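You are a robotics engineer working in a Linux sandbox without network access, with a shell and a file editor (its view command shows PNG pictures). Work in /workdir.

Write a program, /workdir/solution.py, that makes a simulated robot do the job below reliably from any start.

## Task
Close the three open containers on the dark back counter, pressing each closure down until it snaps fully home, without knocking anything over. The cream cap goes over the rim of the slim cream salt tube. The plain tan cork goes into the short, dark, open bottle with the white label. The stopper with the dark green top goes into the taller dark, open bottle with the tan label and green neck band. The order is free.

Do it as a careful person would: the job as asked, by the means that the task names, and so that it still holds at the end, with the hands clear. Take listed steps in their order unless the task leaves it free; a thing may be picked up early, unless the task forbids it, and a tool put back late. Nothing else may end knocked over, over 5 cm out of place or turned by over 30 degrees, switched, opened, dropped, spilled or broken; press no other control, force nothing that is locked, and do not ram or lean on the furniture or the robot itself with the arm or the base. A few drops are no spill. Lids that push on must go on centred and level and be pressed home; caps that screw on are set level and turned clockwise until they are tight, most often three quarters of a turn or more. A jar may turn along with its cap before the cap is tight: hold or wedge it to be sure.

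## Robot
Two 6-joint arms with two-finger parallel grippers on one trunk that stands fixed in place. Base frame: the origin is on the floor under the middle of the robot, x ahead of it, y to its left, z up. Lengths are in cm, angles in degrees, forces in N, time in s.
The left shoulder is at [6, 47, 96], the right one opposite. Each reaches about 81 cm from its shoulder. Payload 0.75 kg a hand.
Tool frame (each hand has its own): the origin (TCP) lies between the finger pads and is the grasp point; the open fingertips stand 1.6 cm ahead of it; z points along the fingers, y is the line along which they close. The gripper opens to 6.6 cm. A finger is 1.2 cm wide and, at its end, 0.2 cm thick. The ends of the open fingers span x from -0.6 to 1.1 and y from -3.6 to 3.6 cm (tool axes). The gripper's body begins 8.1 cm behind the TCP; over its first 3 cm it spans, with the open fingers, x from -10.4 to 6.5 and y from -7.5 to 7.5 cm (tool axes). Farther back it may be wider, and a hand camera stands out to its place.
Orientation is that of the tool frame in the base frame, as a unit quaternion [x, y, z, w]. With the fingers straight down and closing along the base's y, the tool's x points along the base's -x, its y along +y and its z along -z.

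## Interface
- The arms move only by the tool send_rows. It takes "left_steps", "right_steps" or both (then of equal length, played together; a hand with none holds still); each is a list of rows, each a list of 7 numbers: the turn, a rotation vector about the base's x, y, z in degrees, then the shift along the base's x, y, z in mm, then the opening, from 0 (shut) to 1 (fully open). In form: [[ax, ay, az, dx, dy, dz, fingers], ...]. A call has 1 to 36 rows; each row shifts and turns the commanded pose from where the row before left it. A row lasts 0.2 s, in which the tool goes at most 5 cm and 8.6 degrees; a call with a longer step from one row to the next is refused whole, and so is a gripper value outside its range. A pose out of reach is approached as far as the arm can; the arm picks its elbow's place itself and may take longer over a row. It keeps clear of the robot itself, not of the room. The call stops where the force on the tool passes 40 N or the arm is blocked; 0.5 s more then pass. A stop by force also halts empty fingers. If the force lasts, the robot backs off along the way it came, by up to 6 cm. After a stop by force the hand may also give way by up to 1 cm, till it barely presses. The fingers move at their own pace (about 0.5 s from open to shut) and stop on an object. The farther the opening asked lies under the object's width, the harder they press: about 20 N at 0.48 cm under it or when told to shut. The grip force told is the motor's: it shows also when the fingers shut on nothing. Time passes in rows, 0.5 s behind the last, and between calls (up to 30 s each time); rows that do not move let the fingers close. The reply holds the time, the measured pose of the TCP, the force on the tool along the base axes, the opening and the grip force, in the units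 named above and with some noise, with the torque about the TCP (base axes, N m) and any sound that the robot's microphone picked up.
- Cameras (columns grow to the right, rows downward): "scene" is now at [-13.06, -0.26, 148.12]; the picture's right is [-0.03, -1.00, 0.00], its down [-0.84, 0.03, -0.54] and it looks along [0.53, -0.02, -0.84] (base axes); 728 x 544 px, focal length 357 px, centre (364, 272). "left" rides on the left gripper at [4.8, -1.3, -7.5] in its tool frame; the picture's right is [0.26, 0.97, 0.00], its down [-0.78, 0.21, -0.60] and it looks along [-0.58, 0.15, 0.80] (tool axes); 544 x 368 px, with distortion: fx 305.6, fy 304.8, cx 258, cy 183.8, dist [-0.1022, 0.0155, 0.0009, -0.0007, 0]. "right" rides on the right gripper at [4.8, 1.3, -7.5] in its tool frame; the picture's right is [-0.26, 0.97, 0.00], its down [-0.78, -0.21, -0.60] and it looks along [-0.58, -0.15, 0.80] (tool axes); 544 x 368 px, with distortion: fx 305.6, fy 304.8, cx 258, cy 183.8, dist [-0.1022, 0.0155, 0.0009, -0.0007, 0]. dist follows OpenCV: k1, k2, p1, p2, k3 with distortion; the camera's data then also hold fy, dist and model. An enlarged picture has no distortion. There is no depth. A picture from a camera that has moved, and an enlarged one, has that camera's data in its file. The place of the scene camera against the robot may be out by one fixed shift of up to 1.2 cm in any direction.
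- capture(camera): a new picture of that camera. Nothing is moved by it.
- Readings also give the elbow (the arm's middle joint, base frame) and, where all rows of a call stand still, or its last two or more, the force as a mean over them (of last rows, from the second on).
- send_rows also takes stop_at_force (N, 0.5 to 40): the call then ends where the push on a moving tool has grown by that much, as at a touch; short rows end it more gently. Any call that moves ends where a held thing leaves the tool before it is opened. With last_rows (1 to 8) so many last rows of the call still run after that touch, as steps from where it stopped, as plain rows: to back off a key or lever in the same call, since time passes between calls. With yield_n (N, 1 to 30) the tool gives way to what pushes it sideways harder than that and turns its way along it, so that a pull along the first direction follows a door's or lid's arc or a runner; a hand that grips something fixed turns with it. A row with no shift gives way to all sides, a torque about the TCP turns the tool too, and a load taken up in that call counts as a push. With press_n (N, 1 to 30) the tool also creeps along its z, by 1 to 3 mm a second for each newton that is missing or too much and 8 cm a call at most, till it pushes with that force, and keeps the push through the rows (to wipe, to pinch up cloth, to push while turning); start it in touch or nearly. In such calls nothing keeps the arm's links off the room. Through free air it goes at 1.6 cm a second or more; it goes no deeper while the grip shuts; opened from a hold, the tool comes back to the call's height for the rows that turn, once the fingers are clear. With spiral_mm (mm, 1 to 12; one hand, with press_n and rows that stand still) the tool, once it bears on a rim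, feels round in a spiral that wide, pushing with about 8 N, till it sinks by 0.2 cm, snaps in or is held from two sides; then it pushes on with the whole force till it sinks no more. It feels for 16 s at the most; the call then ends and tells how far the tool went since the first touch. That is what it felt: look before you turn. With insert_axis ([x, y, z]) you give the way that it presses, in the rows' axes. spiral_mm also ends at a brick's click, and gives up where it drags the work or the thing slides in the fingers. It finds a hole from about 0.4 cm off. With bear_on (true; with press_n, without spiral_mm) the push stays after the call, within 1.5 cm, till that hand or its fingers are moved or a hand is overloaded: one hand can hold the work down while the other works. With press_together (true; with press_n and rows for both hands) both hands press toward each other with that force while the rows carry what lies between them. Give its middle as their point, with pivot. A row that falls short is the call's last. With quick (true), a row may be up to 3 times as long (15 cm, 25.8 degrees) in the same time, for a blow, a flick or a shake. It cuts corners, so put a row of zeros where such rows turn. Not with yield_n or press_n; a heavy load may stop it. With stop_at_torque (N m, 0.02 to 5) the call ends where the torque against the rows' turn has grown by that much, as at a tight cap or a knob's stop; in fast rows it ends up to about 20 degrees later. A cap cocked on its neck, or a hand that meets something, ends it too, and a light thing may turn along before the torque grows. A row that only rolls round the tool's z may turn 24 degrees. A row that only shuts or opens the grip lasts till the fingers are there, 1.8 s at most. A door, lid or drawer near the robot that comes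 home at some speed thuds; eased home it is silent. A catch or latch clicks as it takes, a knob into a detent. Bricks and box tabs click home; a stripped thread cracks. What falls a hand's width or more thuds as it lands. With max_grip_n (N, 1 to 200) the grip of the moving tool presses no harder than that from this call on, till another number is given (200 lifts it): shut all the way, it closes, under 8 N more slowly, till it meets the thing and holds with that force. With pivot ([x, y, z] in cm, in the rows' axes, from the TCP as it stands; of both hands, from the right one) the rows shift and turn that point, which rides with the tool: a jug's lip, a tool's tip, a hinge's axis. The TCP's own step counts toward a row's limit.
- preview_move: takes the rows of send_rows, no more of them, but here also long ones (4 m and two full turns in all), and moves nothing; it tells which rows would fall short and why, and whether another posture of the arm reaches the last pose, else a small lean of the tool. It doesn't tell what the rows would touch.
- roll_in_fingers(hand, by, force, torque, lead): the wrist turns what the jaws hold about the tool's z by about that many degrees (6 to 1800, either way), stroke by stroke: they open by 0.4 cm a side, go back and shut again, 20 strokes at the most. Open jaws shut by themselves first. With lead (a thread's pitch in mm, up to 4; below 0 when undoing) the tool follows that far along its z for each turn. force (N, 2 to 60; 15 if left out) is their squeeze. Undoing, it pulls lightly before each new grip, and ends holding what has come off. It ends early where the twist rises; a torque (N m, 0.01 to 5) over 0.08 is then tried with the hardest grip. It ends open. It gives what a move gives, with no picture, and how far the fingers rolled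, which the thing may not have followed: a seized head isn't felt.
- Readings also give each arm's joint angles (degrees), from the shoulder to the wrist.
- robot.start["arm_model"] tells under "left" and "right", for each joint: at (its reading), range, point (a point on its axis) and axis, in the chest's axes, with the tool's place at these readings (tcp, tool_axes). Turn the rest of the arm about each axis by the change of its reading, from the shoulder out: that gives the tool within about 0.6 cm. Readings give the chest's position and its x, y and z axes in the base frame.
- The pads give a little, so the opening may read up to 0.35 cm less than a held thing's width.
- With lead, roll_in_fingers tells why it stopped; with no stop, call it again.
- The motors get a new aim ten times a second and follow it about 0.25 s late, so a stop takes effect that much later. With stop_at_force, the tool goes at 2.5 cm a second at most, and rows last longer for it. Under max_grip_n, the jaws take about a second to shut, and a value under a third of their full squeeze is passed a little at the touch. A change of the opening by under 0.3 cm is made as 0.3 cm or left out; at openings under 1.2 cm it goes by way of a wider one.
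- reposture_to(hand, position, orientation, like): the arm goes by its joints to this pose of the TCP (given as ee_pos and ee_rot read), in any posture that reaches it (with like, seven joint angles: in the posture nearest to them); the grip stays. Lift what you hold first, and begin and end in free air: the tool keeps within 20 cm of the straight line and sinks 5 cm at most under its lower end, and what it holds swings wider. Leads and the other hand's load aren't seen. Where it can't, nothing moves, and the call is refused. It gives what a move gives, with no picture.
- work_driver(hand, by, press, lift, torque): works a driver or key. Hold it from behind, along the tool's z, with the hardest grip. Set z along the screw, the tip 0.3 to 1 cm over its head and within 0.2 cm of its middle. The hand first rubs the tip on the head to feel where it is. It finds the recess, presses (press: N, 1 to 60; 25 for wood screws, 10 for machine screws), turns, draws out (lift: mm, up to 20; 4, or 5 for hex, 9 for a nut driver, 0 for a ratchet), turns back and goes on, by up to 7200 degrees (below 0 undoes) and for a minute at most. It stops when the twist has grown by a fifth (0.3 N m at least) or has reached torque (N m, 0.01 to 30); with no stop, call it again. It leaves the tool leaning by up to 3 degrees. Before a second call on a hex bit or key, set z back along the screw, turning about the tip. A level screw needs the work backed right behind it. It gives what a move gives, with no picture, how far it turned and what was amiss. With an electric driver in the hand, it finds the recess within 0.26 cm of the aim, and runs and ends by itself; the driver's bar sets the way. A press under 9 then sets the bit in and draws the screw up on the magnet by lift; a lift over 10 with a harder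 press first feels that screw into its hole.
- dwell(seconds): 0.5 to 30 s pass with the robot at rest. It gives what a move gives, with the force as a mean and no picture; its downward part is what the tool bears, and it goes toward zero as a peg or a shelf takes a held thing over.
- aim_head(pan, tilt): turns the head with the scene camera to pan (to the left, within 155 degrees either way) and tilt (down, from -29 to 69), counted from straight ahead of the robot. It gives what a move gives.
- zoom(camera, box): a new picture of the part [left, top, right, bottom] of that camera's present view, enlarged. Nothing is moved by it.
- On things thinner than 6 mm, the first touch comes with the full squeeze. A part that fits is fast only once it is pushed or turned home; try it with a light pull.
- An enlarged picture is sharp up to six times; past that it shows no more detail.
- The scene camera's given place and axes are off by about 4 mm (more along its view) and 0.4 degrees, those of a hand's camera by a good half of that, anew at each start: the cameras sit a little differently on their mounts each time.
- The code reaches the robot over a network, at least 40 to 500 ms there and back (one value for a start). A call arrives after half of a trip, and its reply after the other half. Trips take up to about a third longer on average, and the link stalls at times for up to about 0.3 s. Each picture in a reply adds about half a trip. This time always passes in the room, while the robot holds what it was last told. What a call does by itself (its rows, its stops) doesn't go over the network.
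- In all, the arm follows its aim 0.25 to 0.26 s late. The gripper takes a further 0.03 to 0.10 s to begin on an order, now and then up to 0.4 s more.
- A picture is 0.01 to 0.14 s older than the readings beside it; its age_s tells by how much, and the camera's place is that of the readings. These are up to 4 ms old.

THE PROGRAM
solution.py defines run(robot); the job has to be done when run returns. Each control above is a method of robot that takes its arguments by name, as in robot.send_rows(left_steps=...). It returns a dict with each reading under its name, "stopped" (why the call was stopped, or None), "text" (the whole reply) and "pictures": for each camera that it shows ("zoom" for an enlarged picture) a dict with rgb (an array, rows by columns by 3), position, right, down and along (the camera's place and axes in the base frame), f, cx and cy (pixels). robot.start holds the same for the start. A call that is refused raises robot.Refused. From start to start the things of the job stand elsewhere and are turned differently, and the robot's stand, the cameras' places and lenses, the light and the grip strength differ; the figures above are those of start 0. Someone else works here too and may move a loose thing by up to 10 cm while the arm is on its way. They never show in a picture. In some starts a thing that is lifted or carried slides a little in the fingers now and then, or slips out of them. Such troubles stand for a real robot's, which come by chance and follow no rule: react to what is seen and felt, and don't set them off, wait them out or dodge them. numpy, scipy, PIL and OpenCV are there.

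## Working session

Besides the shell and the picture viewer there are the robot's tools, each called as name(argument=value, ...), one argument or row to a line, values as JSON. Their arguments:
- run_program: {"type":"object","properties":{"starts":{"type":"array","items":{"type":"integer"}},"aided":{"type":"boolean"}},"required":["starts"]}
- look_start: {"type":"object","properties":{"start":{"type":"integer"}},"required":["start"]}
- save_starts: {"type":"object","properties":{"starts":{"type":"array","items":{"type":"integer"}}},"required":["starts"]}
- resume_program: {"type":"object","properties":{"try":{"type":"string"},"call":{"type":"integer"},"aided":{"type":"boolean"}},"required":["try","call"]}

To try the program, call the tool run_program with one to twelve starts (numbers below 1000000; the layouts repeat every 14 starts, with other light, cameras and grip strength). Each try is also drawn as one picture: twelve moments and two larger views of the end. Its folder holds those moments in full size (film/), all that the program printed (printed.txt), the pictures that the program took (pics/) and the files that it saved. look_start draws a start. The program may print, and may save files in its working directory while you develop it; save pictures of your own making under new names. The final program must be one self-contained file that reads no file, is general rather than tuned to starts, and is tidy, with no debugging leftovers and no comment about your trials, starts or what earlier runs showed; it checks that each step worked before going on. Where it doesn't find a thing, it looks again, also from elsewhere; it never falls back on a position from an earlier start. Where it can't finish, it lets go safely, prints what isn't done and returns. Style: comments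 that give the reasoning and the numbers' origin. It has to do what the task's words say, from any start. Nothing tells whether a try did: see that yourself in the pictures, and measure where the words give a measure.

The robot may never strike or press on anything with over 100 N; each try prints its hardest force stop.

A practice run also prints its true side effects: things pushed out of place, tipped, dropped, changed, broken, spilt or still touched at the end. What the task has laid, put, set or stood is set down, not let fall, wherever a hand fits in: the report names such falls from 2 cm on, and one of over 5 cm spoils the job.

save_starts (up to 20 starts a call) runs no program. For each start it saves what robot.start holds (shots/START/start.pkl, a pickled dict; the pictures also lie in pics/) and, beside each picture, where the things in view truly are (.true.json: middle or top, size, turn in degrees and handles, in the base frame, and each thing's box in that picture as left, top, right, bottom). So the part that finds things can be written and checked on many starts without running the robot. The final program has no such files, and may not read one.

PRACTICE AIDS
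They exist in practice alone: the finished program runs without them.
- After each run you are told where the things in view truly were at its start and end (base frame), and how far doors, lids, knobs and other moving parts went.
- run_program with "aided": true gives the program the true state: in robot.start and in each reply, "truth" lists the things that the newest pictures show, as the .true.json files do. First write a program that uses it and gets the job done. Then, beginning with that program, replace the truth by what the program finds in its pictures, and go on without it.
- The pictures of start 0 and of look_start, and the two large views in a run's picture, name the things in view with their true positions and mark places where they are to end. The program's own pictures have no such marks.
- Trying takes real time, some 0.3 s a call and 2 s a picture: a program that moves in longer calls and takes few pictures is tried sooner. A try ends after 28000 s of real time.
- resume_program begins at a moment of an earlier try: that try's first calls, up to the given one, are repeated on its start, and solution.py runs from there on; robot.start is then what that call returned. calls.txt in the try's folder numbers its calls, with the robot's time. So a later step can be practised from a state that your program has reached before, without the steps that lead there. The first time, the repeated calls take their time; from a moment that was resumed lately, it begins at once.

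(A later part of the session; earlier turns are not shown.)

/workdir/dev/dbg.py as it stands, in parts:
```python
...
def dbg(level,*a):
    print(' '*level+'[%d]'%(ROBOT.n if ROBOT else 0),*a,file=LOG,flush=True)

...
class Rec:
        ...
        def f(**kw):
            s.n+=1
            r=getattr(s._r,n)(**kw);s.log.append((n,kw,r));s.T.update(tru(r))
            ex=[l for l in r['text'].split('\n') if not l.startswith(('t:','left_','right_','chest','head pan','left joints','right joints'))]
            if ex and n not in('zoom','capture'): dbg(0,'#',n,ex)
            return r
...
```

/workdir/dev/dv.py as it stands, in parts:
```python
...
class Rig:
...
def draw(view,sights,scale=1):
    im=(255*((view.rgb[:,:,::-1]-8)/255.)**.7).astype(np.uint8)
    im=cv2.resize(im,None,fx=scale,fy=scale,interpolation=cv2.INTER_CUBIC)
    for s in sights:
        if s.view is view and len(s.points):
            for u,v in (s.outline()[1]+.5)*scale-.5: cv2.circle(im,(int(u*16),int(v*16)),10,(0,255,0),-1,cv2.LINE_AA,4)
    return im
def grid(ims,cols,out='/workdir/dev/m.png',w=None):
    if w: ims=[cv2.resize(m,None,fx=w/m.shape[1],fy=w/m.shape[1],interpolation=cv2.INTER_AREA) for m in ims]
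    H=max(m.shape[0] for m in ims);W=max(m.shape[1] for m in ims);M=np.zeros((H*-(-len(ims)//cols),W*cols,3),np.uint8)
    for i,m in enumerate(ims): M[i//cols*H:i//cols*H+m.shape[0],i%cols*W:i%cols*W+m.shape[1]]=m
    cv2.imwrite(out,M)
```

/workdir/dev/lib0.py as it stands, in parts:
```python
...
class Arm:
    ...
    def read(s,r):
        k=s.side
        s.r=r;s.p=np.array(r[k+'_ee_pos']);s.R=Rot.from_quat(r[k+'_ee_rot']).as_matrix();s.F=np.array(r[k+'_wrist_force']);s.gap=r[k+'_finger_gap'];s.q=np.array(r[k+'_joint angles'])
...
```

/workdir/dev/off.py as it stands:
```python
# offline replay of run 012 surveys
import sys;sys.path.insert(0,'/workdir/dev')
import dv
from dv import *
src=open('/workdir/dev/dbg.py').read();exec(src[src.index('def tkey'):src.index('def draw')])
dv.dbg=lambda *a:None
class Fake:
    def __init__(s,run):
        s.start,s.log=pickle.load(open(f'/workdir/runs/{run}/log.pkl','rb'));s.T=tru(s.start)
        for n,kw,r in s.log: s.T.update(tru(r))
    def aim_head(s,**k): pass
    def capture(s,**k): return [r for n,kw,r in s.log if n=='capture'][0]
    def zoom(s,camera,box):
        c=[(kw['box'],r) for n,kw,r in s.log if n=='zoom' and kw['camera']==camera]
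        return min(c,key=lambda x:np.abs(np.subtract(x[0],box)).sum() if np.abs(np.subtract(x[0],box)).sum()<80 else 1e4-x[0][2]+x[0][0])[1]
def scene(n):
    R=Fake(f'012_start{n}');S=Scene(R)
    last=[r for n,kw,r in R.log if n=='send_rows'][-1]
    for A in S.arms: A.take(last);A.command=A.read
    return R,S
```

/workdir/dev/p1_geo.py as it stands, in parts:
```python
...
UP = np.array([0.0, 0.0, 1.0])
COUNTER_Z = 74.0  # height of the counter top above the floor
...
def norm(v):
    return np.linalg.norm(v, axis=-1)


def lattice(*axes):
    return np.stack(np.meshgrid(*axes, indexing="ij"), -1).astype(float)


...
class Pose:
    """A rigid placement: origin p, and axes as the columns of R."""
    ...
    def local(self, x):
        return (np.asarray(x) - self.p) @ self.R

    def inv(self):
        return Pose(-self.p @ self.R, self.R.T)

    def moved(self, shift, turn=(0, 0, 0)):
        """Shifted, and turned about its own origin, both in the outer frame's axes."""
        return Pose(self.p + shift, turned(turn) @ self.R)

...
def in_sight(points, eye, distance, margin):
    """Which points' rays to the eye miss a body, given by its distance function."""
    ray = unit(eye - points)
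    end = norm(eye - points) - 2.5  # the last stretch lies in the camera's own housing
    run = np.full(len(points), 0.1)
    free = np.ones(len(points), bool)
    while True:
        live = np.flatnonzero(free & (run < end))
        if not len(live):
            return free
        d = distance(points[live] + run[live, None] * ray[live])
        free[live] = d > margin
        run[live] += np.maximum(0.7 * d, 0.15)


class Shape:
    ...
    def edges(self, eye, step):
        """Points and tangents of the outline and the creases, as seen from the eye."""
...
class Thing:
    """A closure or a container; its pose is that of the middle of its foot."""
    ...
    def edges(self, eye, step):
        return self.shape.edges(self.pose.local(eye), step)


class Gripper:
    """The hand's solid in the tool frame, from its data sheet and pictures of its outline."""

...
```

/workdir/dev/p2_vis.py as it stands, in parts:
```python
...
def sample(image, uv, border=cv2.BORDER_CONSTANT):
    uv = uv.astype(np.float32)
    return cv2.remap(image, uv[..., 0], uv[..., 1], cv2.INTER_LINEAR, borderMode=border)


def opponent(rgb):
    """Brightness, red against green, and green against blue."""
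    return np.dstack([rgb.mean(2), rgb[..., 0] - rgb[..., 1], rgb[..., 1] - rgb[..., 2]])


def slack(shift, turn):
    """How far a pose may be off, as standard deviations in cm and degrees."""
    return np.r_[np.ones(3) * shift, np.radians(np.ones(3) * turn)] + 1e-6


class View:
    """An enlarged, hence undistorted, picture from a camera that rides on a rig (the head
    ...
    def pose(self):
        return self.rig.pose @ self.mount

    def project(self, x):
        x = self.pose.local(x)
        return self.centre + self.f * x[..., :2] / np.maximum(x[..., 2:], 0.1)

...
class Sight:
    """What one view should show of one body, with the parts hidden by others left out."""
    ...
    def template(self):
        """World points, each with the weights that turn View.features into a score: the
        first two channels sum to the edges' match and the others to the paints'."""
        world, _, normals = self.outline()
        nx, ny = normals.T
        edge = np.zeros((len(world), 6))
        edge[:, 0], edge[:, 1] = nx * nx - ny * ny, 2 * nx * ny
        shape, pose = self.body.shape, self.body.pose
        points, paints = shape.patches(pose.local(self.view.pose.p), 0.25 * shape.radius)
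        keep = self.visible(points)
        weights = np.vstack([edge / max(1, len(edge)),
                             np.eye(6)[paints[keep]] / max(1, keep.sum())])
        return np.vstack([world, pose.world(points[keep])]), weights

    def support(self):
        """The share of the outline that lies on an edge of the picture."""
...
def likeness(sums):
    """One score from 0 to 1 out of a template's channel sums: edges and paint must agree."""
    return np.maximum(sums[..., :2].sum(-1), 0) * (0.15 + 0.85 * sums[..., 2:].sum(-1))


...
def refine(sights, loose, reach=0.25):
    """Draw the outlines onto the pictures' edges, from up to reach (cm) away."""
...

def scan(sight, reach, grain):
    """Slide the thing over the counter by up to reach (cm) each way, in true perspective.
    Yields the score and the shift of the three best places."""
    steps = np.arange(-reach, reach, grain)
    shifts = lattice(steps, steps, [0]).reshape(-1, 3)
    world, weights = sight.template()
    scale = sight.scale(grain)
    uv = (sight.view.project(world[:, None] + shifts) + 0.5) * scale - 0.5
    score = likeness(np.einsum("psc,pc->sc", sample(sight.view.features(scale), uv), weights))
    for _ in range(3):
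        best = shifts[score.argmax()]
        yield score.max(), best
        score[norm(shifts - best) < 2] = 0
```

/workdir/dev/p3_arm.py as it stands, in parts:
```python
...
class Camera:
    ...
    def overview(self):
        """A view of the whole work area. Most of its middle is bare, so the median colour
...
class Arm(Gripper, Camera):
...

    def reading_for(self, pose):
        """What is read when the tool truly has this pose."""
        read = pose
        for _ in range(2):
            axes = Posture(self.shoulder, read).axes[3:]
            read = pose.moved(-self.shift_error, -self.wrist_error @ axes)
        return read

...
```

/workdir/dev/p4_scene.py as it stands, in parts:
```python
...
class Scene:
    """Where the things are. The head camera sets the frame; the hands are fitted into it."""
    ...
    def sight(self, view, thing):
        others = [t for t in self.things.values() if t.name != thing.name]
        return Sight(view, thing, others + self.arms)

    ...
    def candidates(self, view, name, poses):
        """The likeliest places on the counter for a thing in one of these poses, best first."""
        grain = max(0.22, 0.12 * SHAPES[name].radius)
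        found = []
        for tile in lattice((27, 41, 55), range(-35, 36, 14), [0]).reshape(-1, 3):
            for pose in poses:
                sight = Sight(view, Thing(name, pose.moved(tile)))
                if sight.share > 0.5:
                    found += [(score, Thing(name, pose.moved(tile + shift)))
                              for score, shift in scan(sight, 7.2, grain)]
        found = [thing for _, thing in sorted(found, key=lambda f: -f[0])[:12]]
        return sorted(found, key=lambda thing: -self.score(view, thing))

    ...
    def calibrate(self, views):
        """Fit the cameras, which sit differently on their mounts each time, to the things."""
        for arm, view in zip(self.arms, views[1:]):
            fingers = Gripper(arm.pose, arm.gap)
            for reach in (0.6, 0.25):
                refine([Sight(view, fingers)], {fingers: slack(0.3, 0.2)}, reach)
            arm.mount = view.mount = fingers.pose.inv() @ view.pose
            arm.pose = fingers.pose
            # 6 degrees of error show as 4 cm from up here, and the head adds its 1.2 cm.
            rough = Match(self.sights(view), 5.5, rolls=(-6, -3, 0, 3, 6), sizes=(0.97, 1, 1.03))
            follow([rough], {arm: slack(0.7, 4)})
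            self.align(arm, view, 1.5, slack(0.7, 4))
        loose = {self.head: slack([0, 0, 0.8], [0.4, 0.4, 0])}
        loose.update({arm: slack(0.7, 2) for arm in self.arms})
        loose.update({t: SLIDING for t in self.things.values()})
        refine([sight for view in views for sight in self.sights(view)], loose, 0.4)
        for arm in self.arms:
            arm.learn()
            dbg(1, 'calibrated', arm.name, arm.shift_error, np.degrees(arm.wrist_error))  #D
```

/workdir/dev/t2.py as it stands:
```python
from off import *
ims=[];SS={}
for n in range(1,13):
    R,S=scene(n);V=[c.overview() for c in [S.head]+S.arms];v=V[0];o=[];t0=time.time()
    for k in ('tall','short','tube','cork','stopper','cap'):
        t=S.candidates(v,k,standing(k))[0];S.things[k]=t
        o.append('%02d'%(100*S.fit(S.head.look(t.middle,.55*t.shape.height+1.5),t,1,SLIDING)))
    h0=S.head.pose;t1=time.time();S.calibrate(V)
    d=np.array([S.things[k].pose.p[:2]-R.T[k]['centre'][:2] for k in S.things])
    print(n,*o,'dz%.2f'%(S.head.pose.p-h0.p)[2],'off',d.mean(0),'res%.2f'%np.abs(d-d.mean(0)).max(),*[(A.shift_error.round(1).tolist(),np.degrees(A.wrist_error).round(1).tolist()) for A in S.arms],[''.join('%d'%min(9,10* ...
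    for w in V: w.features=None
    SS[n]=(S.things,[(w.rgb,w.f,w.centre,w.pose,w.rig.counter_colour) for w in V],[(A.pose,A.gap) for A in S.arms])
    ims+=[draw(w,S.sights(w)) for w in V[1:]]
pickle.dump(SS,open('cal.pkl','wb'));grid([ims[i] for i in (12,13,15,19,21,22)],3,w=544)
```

View /workdir/dev/m.png

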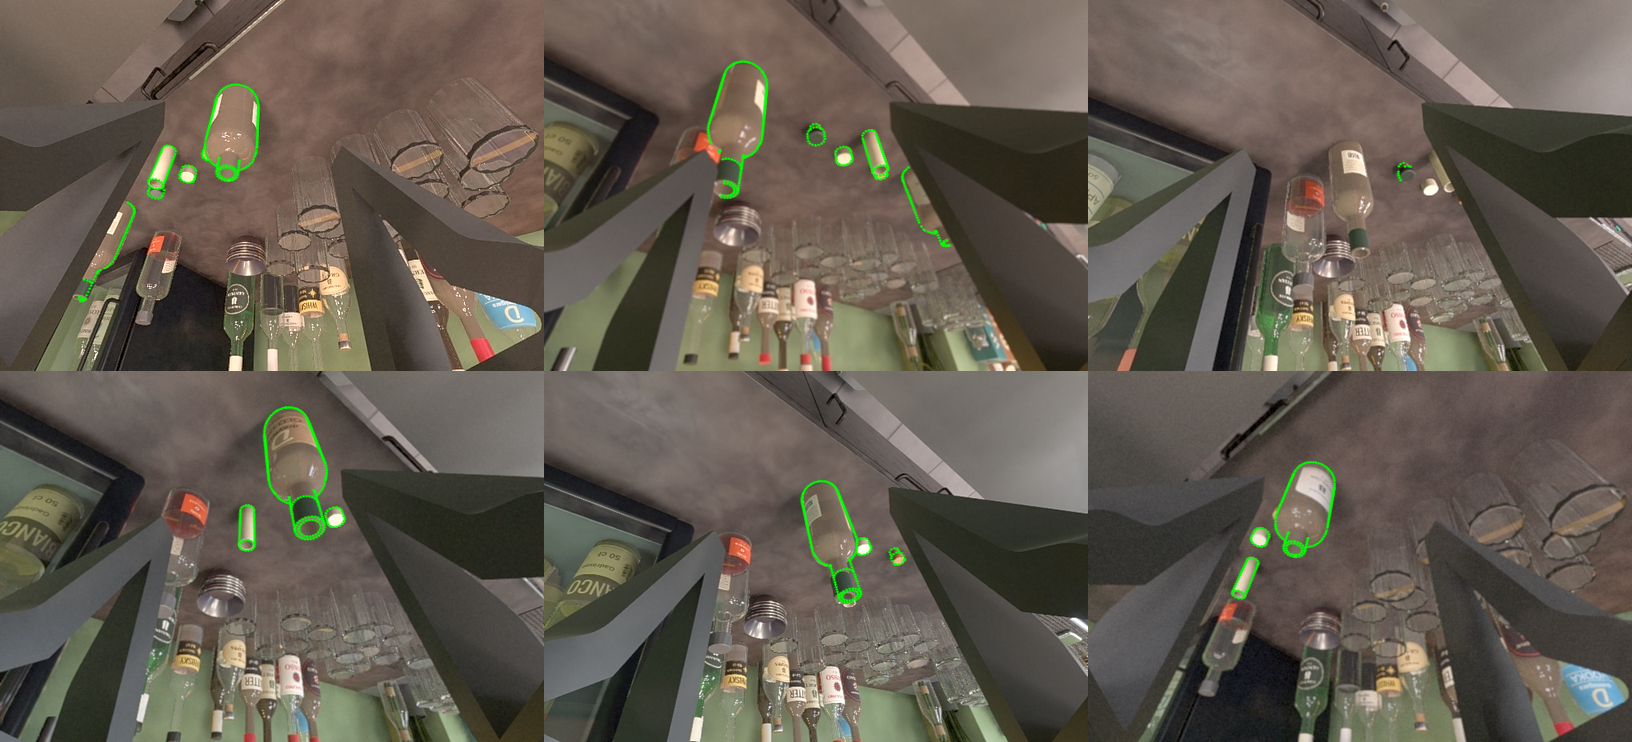

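```bash
cd /workdir/dev && cat > t3.py <<'E'
from off import *
for n in range(1,13):
  R,S=scene(n);V=[c.overview() for c in [S.head]+S.arms];o=[]
  for arm,view in zip(S.arms,V[1:]):
    fingers = Gripper(arm.pose, arm.gap)
    for reach in (0.6, 0.25):
        s=Sight(view, fingers);refine([s], {fingers: slack(0.3, 0.2)}, reach)
    o+=[arm.pose.local(fingers.pose.p),'%.2f'%s.support()]
    if n==8 and arm.side<0: cv2.imwrite('m.png',draw(view,[s],2))
  print(n,*o)
E
python3 t3.py
```

```text
1 [-0.03  0.09  0.19] 0.99 [-0.   -0.1  -0.25] 0.79
2 [ 0.1 -0.  -0.1] 0.97 [-0.06 -0.06 -0.21] 0.95
3 [ 0.51 -0.16 -0.62] 0.42 [-0.14 -0.1   0.46] 0.81
4 [ 0.2   0.05 -0.16] 0.99 [ 0.44 -0.03 -0.46] 0.88
5 [ 0.2  -0.35 -0.43] 0.98 [ 0.37  0.24 -0.41] 0.96
6 [ 0.4  -0.05 -0.44] 0.97 [ 0.26  0.02 -0.17] 0.94
7 [ 0.16 -0.15  0.02] 0.97 [ 0.1   0.03 -0.16] 0.77
8 [ 0.39 -0.13 -0.67] 0.49 [-0.37 -0.14  1.13] 0.60
9 [ 0.21 -0.13 -0.41] 0.48 [-0.18 -0.2   0.34] 1.00
10 [ 0.   -0.47  0.1 ] 0.99 [ 0.28 -0.12 -0.28] 0.94
11 [ 0.02 -0.03  0.04] 0.99 [-0.16  0.02  0.04] 0.33
12 [0.02 0.17 0.19] 0.88 [-0.13 -0.29  0.23] 0.97
```

View /workdir/dev/m.png

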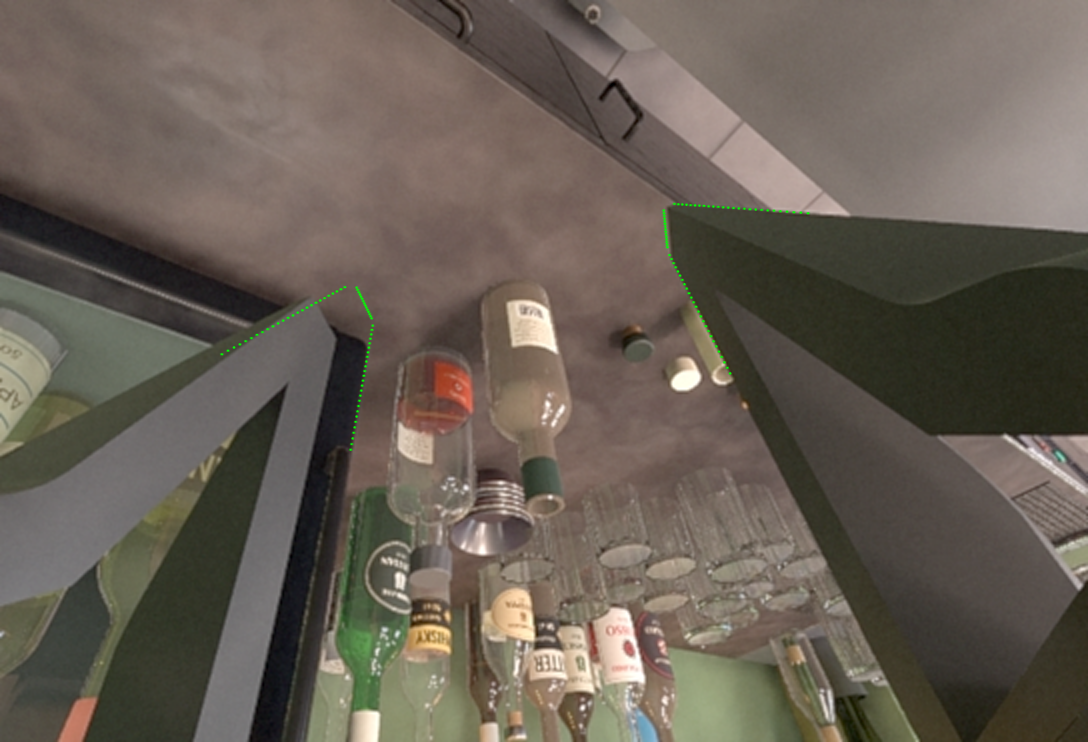

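```bash
cd /workdir/dev && python3 - <<'E'
p='p1_geo.py';s=open(p).read()
s=s.replace("norm(eye - points) - 2.5","norm(eye - points) - 3.5")
s=s.replace('''        return self.shape.edges(self.pose.local(eye), step)
''','''        return self.shape.edges(self.pose.local(eye), step)

    def patches(self, eye):
        return self.shape.patches(self.pose.local(eye), 0.25 * self.shape.radius)
''')
s=s.rstrip('\n')+'''

    def patches(self, eye):
        """None: the fingers' grey is too like the counter's to tell anything."""
        return np.zeros((0, 3)), np.zeros(0, int)
'''
open(p,'w').write(s)
p='p2_vis.py';s=open(p).read()
s=s.replace('''        shape, pose = self.body.shape, self.body.pose
        points, paints = shape.patches(pose.local(self.view.pose.p), 0.25 * shape.radius)
''','''        points, paints = self.body.patches(self.view.pose.p)
''').replace("np.vstack([world, pose.world(points[keep])])","np.vstack([world, self.body.pose.world(points[keep])])")
s=s[:s.index('def scan(')]+'''def scan(sight, shifts, grain):
    """Try the body at each of these shifts, which lie grain (cm) apart, in true perspective.
    Yields the score and the pose of the three best places."""
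    shifts = shifts.reshape(-1, 3)
    world, weights = sight.template()
    scale = sight.scale(grain)
    uv = (sight.view.project(world[:, None] + shifts) + 0.5) * scale - 0.5
    score = likeness(np.einsum("psc,pc->sc", sample(sight.view.features(scale), uv), weights))
    for _ in range(3):
        best = shifts[score.argmax()]
        yield score.max(), sight.body.pose.moved(best)
        score[norm(shifts - best) < 6 * grain] = 0
'''
open(p,'w').write(s)
p='p4_scene.py';s=open(p).read()
s=s.replace('''                    found += [(score, Thing(name, pose.moved(tile + shift)))
                              for score, shift in scan(sight, 7.2, grain)]
        found = [thing for _, thing in sorted(found, key=lambda f: -f[0])[:12]]''','''                    found += scan(sight, lattice(steps, steps, [0]), grain)
        found = [Thing(name, pose) for _, pose in sorted(found, key=lambda f: -f[0])[:12]]''')
s=s.replace('''        found = []
        for tile''','''        steps, found = np.arange(-7.2, 7.2, grain), []
        for tile''')
open(p,'w').write(s)
E
cat > t3.py <<'E'
from off import *
ims=[]
for n in range(1,13):
  R,S=scene(n);V=[c.overview() for c in [S.head]+S.arms];o=[]
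  for arm,view in zip(S.arms,V[1:]):
    st=np.arange(-.8,.81,.06);res=[]
    for sc,pose in scan(Sight(view,Gripper(arm.pose,arm.gap)),lattice(st,st,st),.06):
        g=Gripper(pose,arm.gap);s=Sight(view,g);refine([s],{g:slack(.1,.2)},.1);res.append((sc/.15,s.support(),g,s))
    o+=[arm.pose.local(res[0][2].pose.p),['%.2f/%.2f'%r[:2] for r in res[:2]]]
    ims.append((res[0][1],draw(view,[res[0][3]])))
  print(n,*o)
grid([m for _,m in sorted(ims,key=lambda x:x[0])[:6]],3)
E
python3 t3.py
```

```text
1 [-0.03  0.09  0.19] ['0.77/0.99', '0.51/0.69'] [ 0.02 -0.11 -0.26] ['0.75/0.91', '0.57/0.79']
2 [ 0.1  -0.01 -0.1 ] ['0.74/0.97', '0.53/0.75'] [-0.06 -0.06 -0.21] ['0.82/0.96', '0.55/0.61']
3 [ 0.65 -0.11 -0.56] ['0.70/0.95', '0.48/0.50'] [ 0.02 -0.18 -0.01] ['0.80/0.98', '0.62/0.81']
4 [ 0.2   0.05 -0.16] ['0.74/0.99', '0.53/0.98'] [ 0.44 -0.03 -0.46] ['0.75/0.87', '0.51/0.76']
5 [ 0.2  -0.35 -0.43] ['0.78/0.98', '0.60/0.57'] [ 0.37  0.24 -0.41] ['0.81/0.96', '0.70/0.75']
6 [ 0.4  -0.05 -0.44] ['0.74/0.96', '0.61/0.79'] [ 0.26  0.02 -0.17] ['0.77/0.94', '0.67/0.81']
7 [ 0.16 -0.15  0.02] ['0.72/0.97', '0.52/0.45'] [ 0.25 -0.05 -0.6 ] ['0.78/0.93', '0.57/0.83']
8 [ 0.44 -0.12 -0.4 ] ['0.75/0.99', '0.55/0.51'] [ 0.22 -0.36 -0.34] ['0.82/0.96', '0.63/0.53']
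9 [ 0.4  -0.06 -0.28] ['0.71/0.97', '0.50/0.56'] [-0.18 -0.2   0.34] ['0.78/0.99', '0.53/0.55']
10 [ 0.   -0.47  0.1 ] ['0.72/0.99', '0.51/0.68'] [ 0.28 -0.12 -0.28] ['0.79/0.94', '0.53/0.69']
11 [ 0.02 -0.03  0.04] ['0.77/0.99', '0.53/0.75'] [-0.39 -0.08 -0.34] ['0.76/0.97', '0.50/0.67']
12 [0.02 0.17 0.19] ['0.69/0.90', '0.53/0.66'] [-0.13 -0.28  0.23] ['0.76/0.97', '0.56/0.97']
```

View /workdir/dev/m.png

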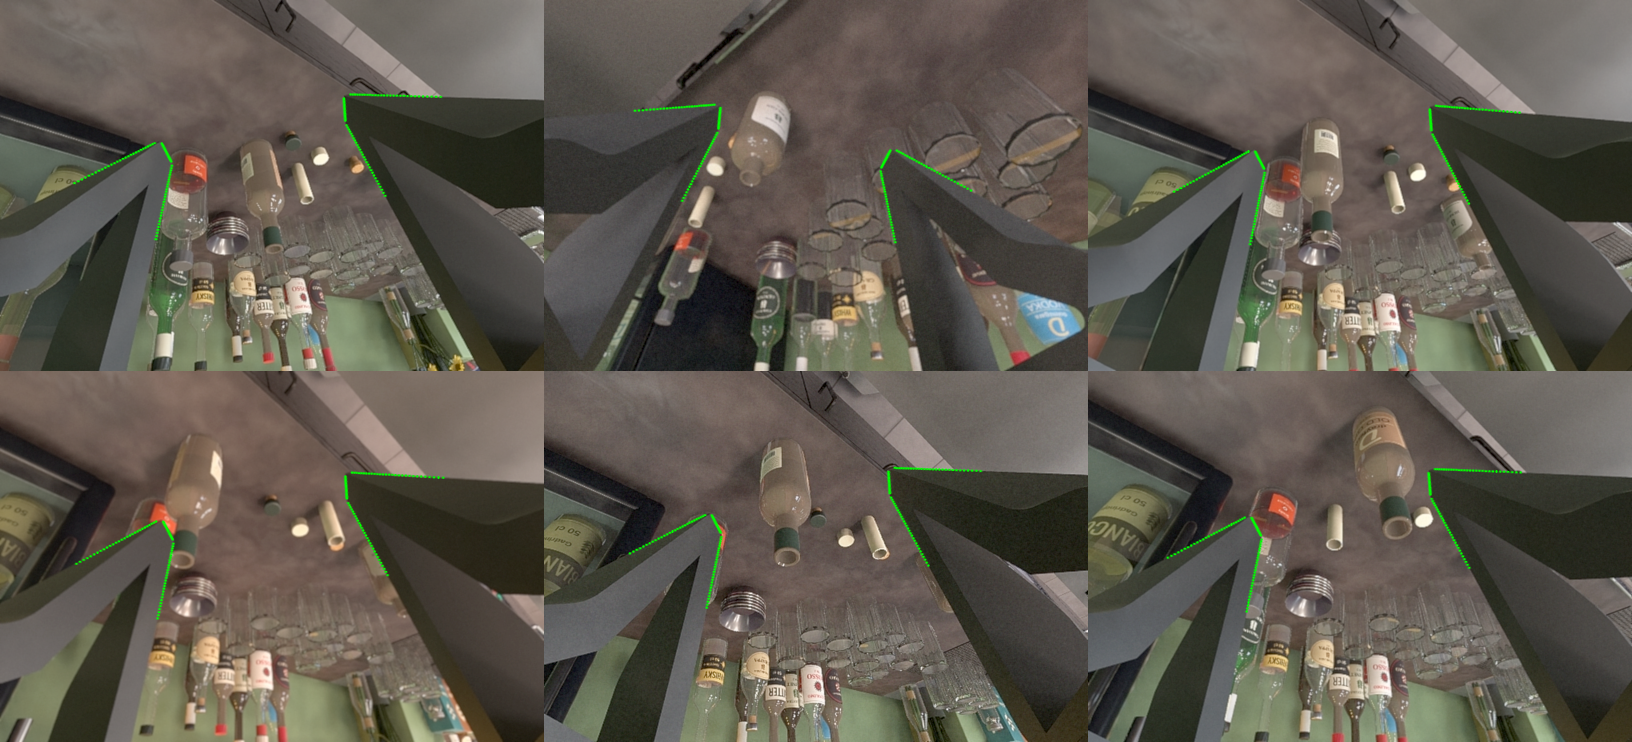

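```bash
cd /workdir/dev && python3 - <<'E'
p='p4_scene.py';s=open(p).read()
old=s[s.index("            fingers = Gripper(arm.pose, arm.gap)"):s.index("            # 6 degrees of error")]
s=s.replace(old,"            arm.find_fingers(view)\n")
open(p,'w').write(s)
p='p3_arm.py';s=open(p).read()
s=s.replace('''    def reading_for(self, pose):''','''    def find_fingers(self, view):
        """Correct the camera's mount, which may be 1 cm off, by where it shows the fingers."""
        steps = np.linspace(-1, 1, 31)
        _, pose = next(scan(Sight(view, self), lattice(steps, steps, steps), 0.06))
        fingers = Gripper(pose, self.gap)
        sight = Sight(view, fingers)
        refine([sight], {fingers: slack(0.1, 0.2)}, 0.1)
        dbg(1, 'fingers', self.name, self.pose.local(fingers.pose.p), '%.2f' % sight.support())  #D
        if sight.support() > 0.7:
            self.mount = view.mount = fingers.pose.inv() @ view.pose

    def reading_for(self, pose):''')
open(p,'w').write(s)
E
python3 t2.py | cut -c1-200
cat > t4.py <<'E'
from off import *
SS=pickle.load(open('cal.pkl','rb'))
def bare(view):
    lg=opponent(np.log(cv2.GaussianBlur(view.rgb,(0,0),1.2)))
    rough=norm(lg-cv2.GaussianBlur(lg,(0,0),4))
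    rough=cv2.GaussianBlur(rough,(0,0),4)
    light,red,yellow=(cv2.GaussianBlur(lg,(0,0),2)-view.rig.counter_colour).transpose(2,0,1)
    return (rough<float(sys.argv[1]))&(abs(light-.1)<.7)&(abs(red+.04)<.14)&(abs(yellow)<.1),rough
ims=[]
for n in (3,8,12,10):
    th,VV,AA=SS[n];row=[]
    V=[]
    for rgb,f,c,pose,cc in VV:
        r=Rig(pose);r.counter_colour=cc;V.append(View(dict(rgb=rgb-8,f=f,cx=c[0],cy=c[1]),r,Pose([0,0,0])))
    for v in V:
        b,ro=bare(v);im=draw(v,[]);im[b]=(.6*im[b]+[0,90,0]);ims.append(cv2.resize(im,(480,340)))
grid(ims,3)
E
python3 t4.py .025
```

```text
1 67 62 91 77 74 92 dz0.56 off [-0.31  0.01] res0.13 ([-1.0, -0.3, 0.4], [-3.5, 0.1, -1.4]) ([-0.3, 0.3, 0.0], [0.1, -1.2, 2.2]) ['889899', '879879', '779699'] 2s
2 53 56 82 75 71 91 dz0.68 off [ 0.56 -0.02] res0.09 ([0.6, -0.5, 0.4], [3.2, -2.5, 2.4]) ([1.0, 0.0, -0.2], [-0.4, -0.2, 0.2]) ['889799', '879889', '7899'] 2s
3 69 70 90 78 68 93 dz0.60 off [-0.65 -0.59] res0.16 ([0.2, 0.2, -0.1], [1.8, 2.1, -1.4]) ([-0.0, -0.4, -0.3], [-3.6, -0.6, -6.6]) ['789899', '879969', '779798'] 2s
4 60 66 78 76 69 89 dz1.07 off [-0.34  0.13] res0.04 ([-0.1, 0.2, 0.2], [0.9, 0.0, -1.0]) ([-0.9, 1.1, 0.2], [2.0, -3.3, 3.9]) ['979799', '789779', '89789'] 2s
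5 79 66 87 78 73 90 dz0.36 off [-0.14 -0.45] res0.17 ([0.7, 0.2, 0.1], [2.7, 1.8, -1.7]) ([-0.3, -0.0, 0.0], [-3.7, -1.8, -0.2]) ['889799', '889879', '878789'] 2s
6 64 62 77 79 67 63 dz1.19 off [-0.15 -0.86] res0.15 ([-0.3, -0.8, 0.0], [-1.6, -0.6, -0.7]) ([-0.3, -1.0, -0.1], [0.7, -0.2, -2.2]) ['888899', '69848', '98978'] 2s
7 57 55 75 75 65 63 dz0.74 off [-0.17  0.53] res0.17 ([-0.2, 0.1, 0.2], [1.4, 0.2, 0.9]) ([-0.3, 1.4, -0.1], [-1.1, -2.9, -4.5]) ['888799', '379929', '868988'] 2s
8 54 58 77 74 63 84 dz1.54 off [-0.48  0.03] res0.12 ([-0.5, -0.4, -0.2], [-1.0, -0.4, -0.3]) ([-0.2, 0.2, -0.1], [1.4, 1.6, 1.5]) ['779899', '67979', '8889'] 2s
9 58 46 78 77 62 51 dz1.15 off [-0.53 -0.35] res0.23 ([-0.0, 0.4, -0.4], [-0.7, 2.2, -0.9]) ([-0.6, 0.1, -0.0], [-0.7, -0.4, 2.9]) ['778799', '879959', '978889'] 2s
10 74 59 91 77 67 93 dz0.21 off [-0.66  0.36] res0.08 ([-1.0, 0.1, 0.2], [-1.7, -0.2, 1.2]) ([-0.4, 0.6, 0.1], [-2.5, -0.8, -0.5]) ['879899', '79679', '899'] 2s
11 66 61 81 78 63 90 dz0.70 off [-0.65  0.63] res0.17 ([-0.9, 0.2, -0.0], [-1.2, 0.4, -3.8]) ([-0.9, 1.0, -0.2], [1.6, -0.8, -0.1]) ['879799', '8969', '879'] 2s
12 68 58 89 77 70 95 dz0.29 off [-0.46  0.46] res0.04 ([-0.5, 0.7, -0.2], [-1.0, 1.5, 0.6]) ([-0.6, 0.6, -0.1], [1.0, -0.6, 0.2]) ['879799', '799', '8979'] 2s
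```

View /workdir/dev/m.png

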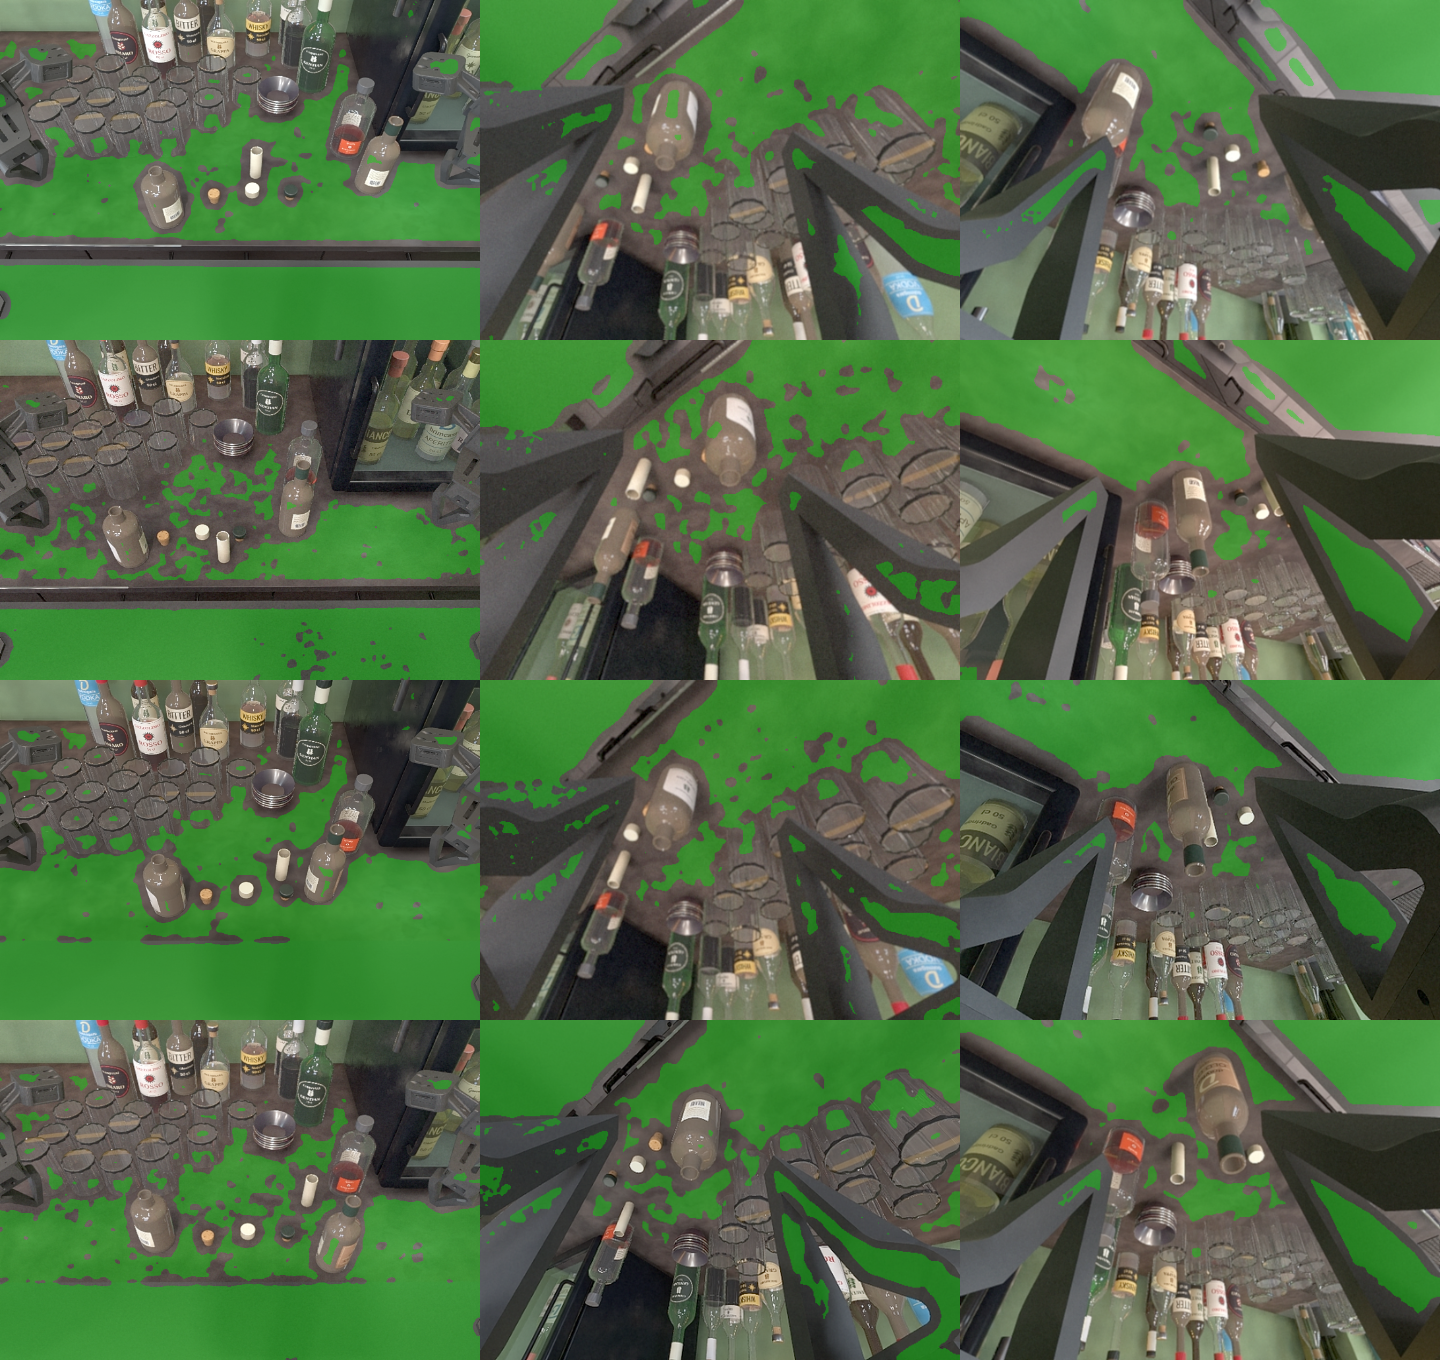

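```bash
cd /workdir/dev && cat >> p4_scene.py <<'E'

    def map_clutter(self, view):
        """Find where other things may stand. The counter is smooth and of one colour, so over
        each spot, nothing rises past the height at which the head sees bare counter again."""
        colour = opponent(np.log(cv2.GaussianBlur(view.rgb, (0, 0), 1.2)))
        rough = cv2.GaussianBlur(norm(colour - cv2.GaussianBlur(colour, (0, 0), 3)), (0, 0), 4)
        bare = (rough < 0.028) & (abs(colour - view.rig.counter_colour) < (0.75, 0.18, 0.12)).all(2)
        known = np.zeros(bare.shape, np.uint8)
        for thing in self.things.values():
            outline = cv2.convexHull(np.int32(Sight(view, thing).outline()[1]))
            if outline is not None:
                cv2.fillConvexPoly(known, outline, 1)
        known = cv2.dilate(known, np.ones((23, 23)))  # as far as the blurs spread an edge
        spots = lattice(range(20, 72, 2), range(-48, 49, 2), [COUNTER_Z]).reshape(-1, 1, 3)
        cells = spots + UP * np.arange(0, 40, 2)[:, None]
        bare, known = (sample(np.float32(m), view.project(cells), cv2.BORDER_REPLICATE) > 0.5
                       for m in (bare, known))
        strange = np.logical_and.accumulate(~bare, 1) & ~known
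        filled = np.logical_or.accumulate(strange[:, ::-1], 1)[:, ::-1]
        for thing in self.things.values():
            filled &= norm((spots - thing.middle)[..., :2]) > thing.shape.radius + 3
        self.clutter = cells[filled & filled[:, 2:3]]  # lower specks are the counter's mottle
E
cat > t4.py <<'E'
from off import *
SS=pickle.load(open('cal.pkl','rb'));ims=[]
for n in range(1,13):
    th,VV,AA=SS[n];rgb,f,c,pose,cc=VV[0]
    r=Rig(pose);r.counter_colour=cc;v=View(dict(rgb=rgb-8,f=f,cx=c[0],cy=c[1]),r,Pose([0,0,0]))
    S=Scene.__new__(Scene);S.things=th;S.map_clutter(v);SS[n]+=(S.clutter,)
    im=np.zeros((60*4,100*4,3),np.uint8);P=lambda p:(int((50-p[1])*4),int((75-p[0])*4))
    for p in S.clutter[np.argsort(S.clutter[:,2])]: cv2.rectangle(im,P(p+1),P(p-1),[40+int((p[2]-74)*5)]*3,-1)
    for t in th.values(): cv2.circle(im,P(t.middle),int(t.shape.radius*4),(0,255,0),1)
    cp=th['cap'].middle;cv2.circle(im,P(cp+[13,-22,0]),14,(0,0,255),1);cv2.rectangle(im,P(cp+[12,-28,0]),P(cp+[50,-70,0]),(0,0,255));cv2.rectangle(im,P(cp+[10,16,0]),P(cp+[50,70,0]),(0,0,255));cv2.circle(im,P(cp+[8.2,-31.2,0]),4,(0,0,255),1)
    cv2.putText(im,'%d n=%d'%(n,len(S.clutter)),(5,235),0,.5,(0,255,255));ims.append(im)
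grid(ims,3);pickle.dump(SS,open('cal2.pkl','wb'))
E
python3 t4.py
```

```text
(no output)
```

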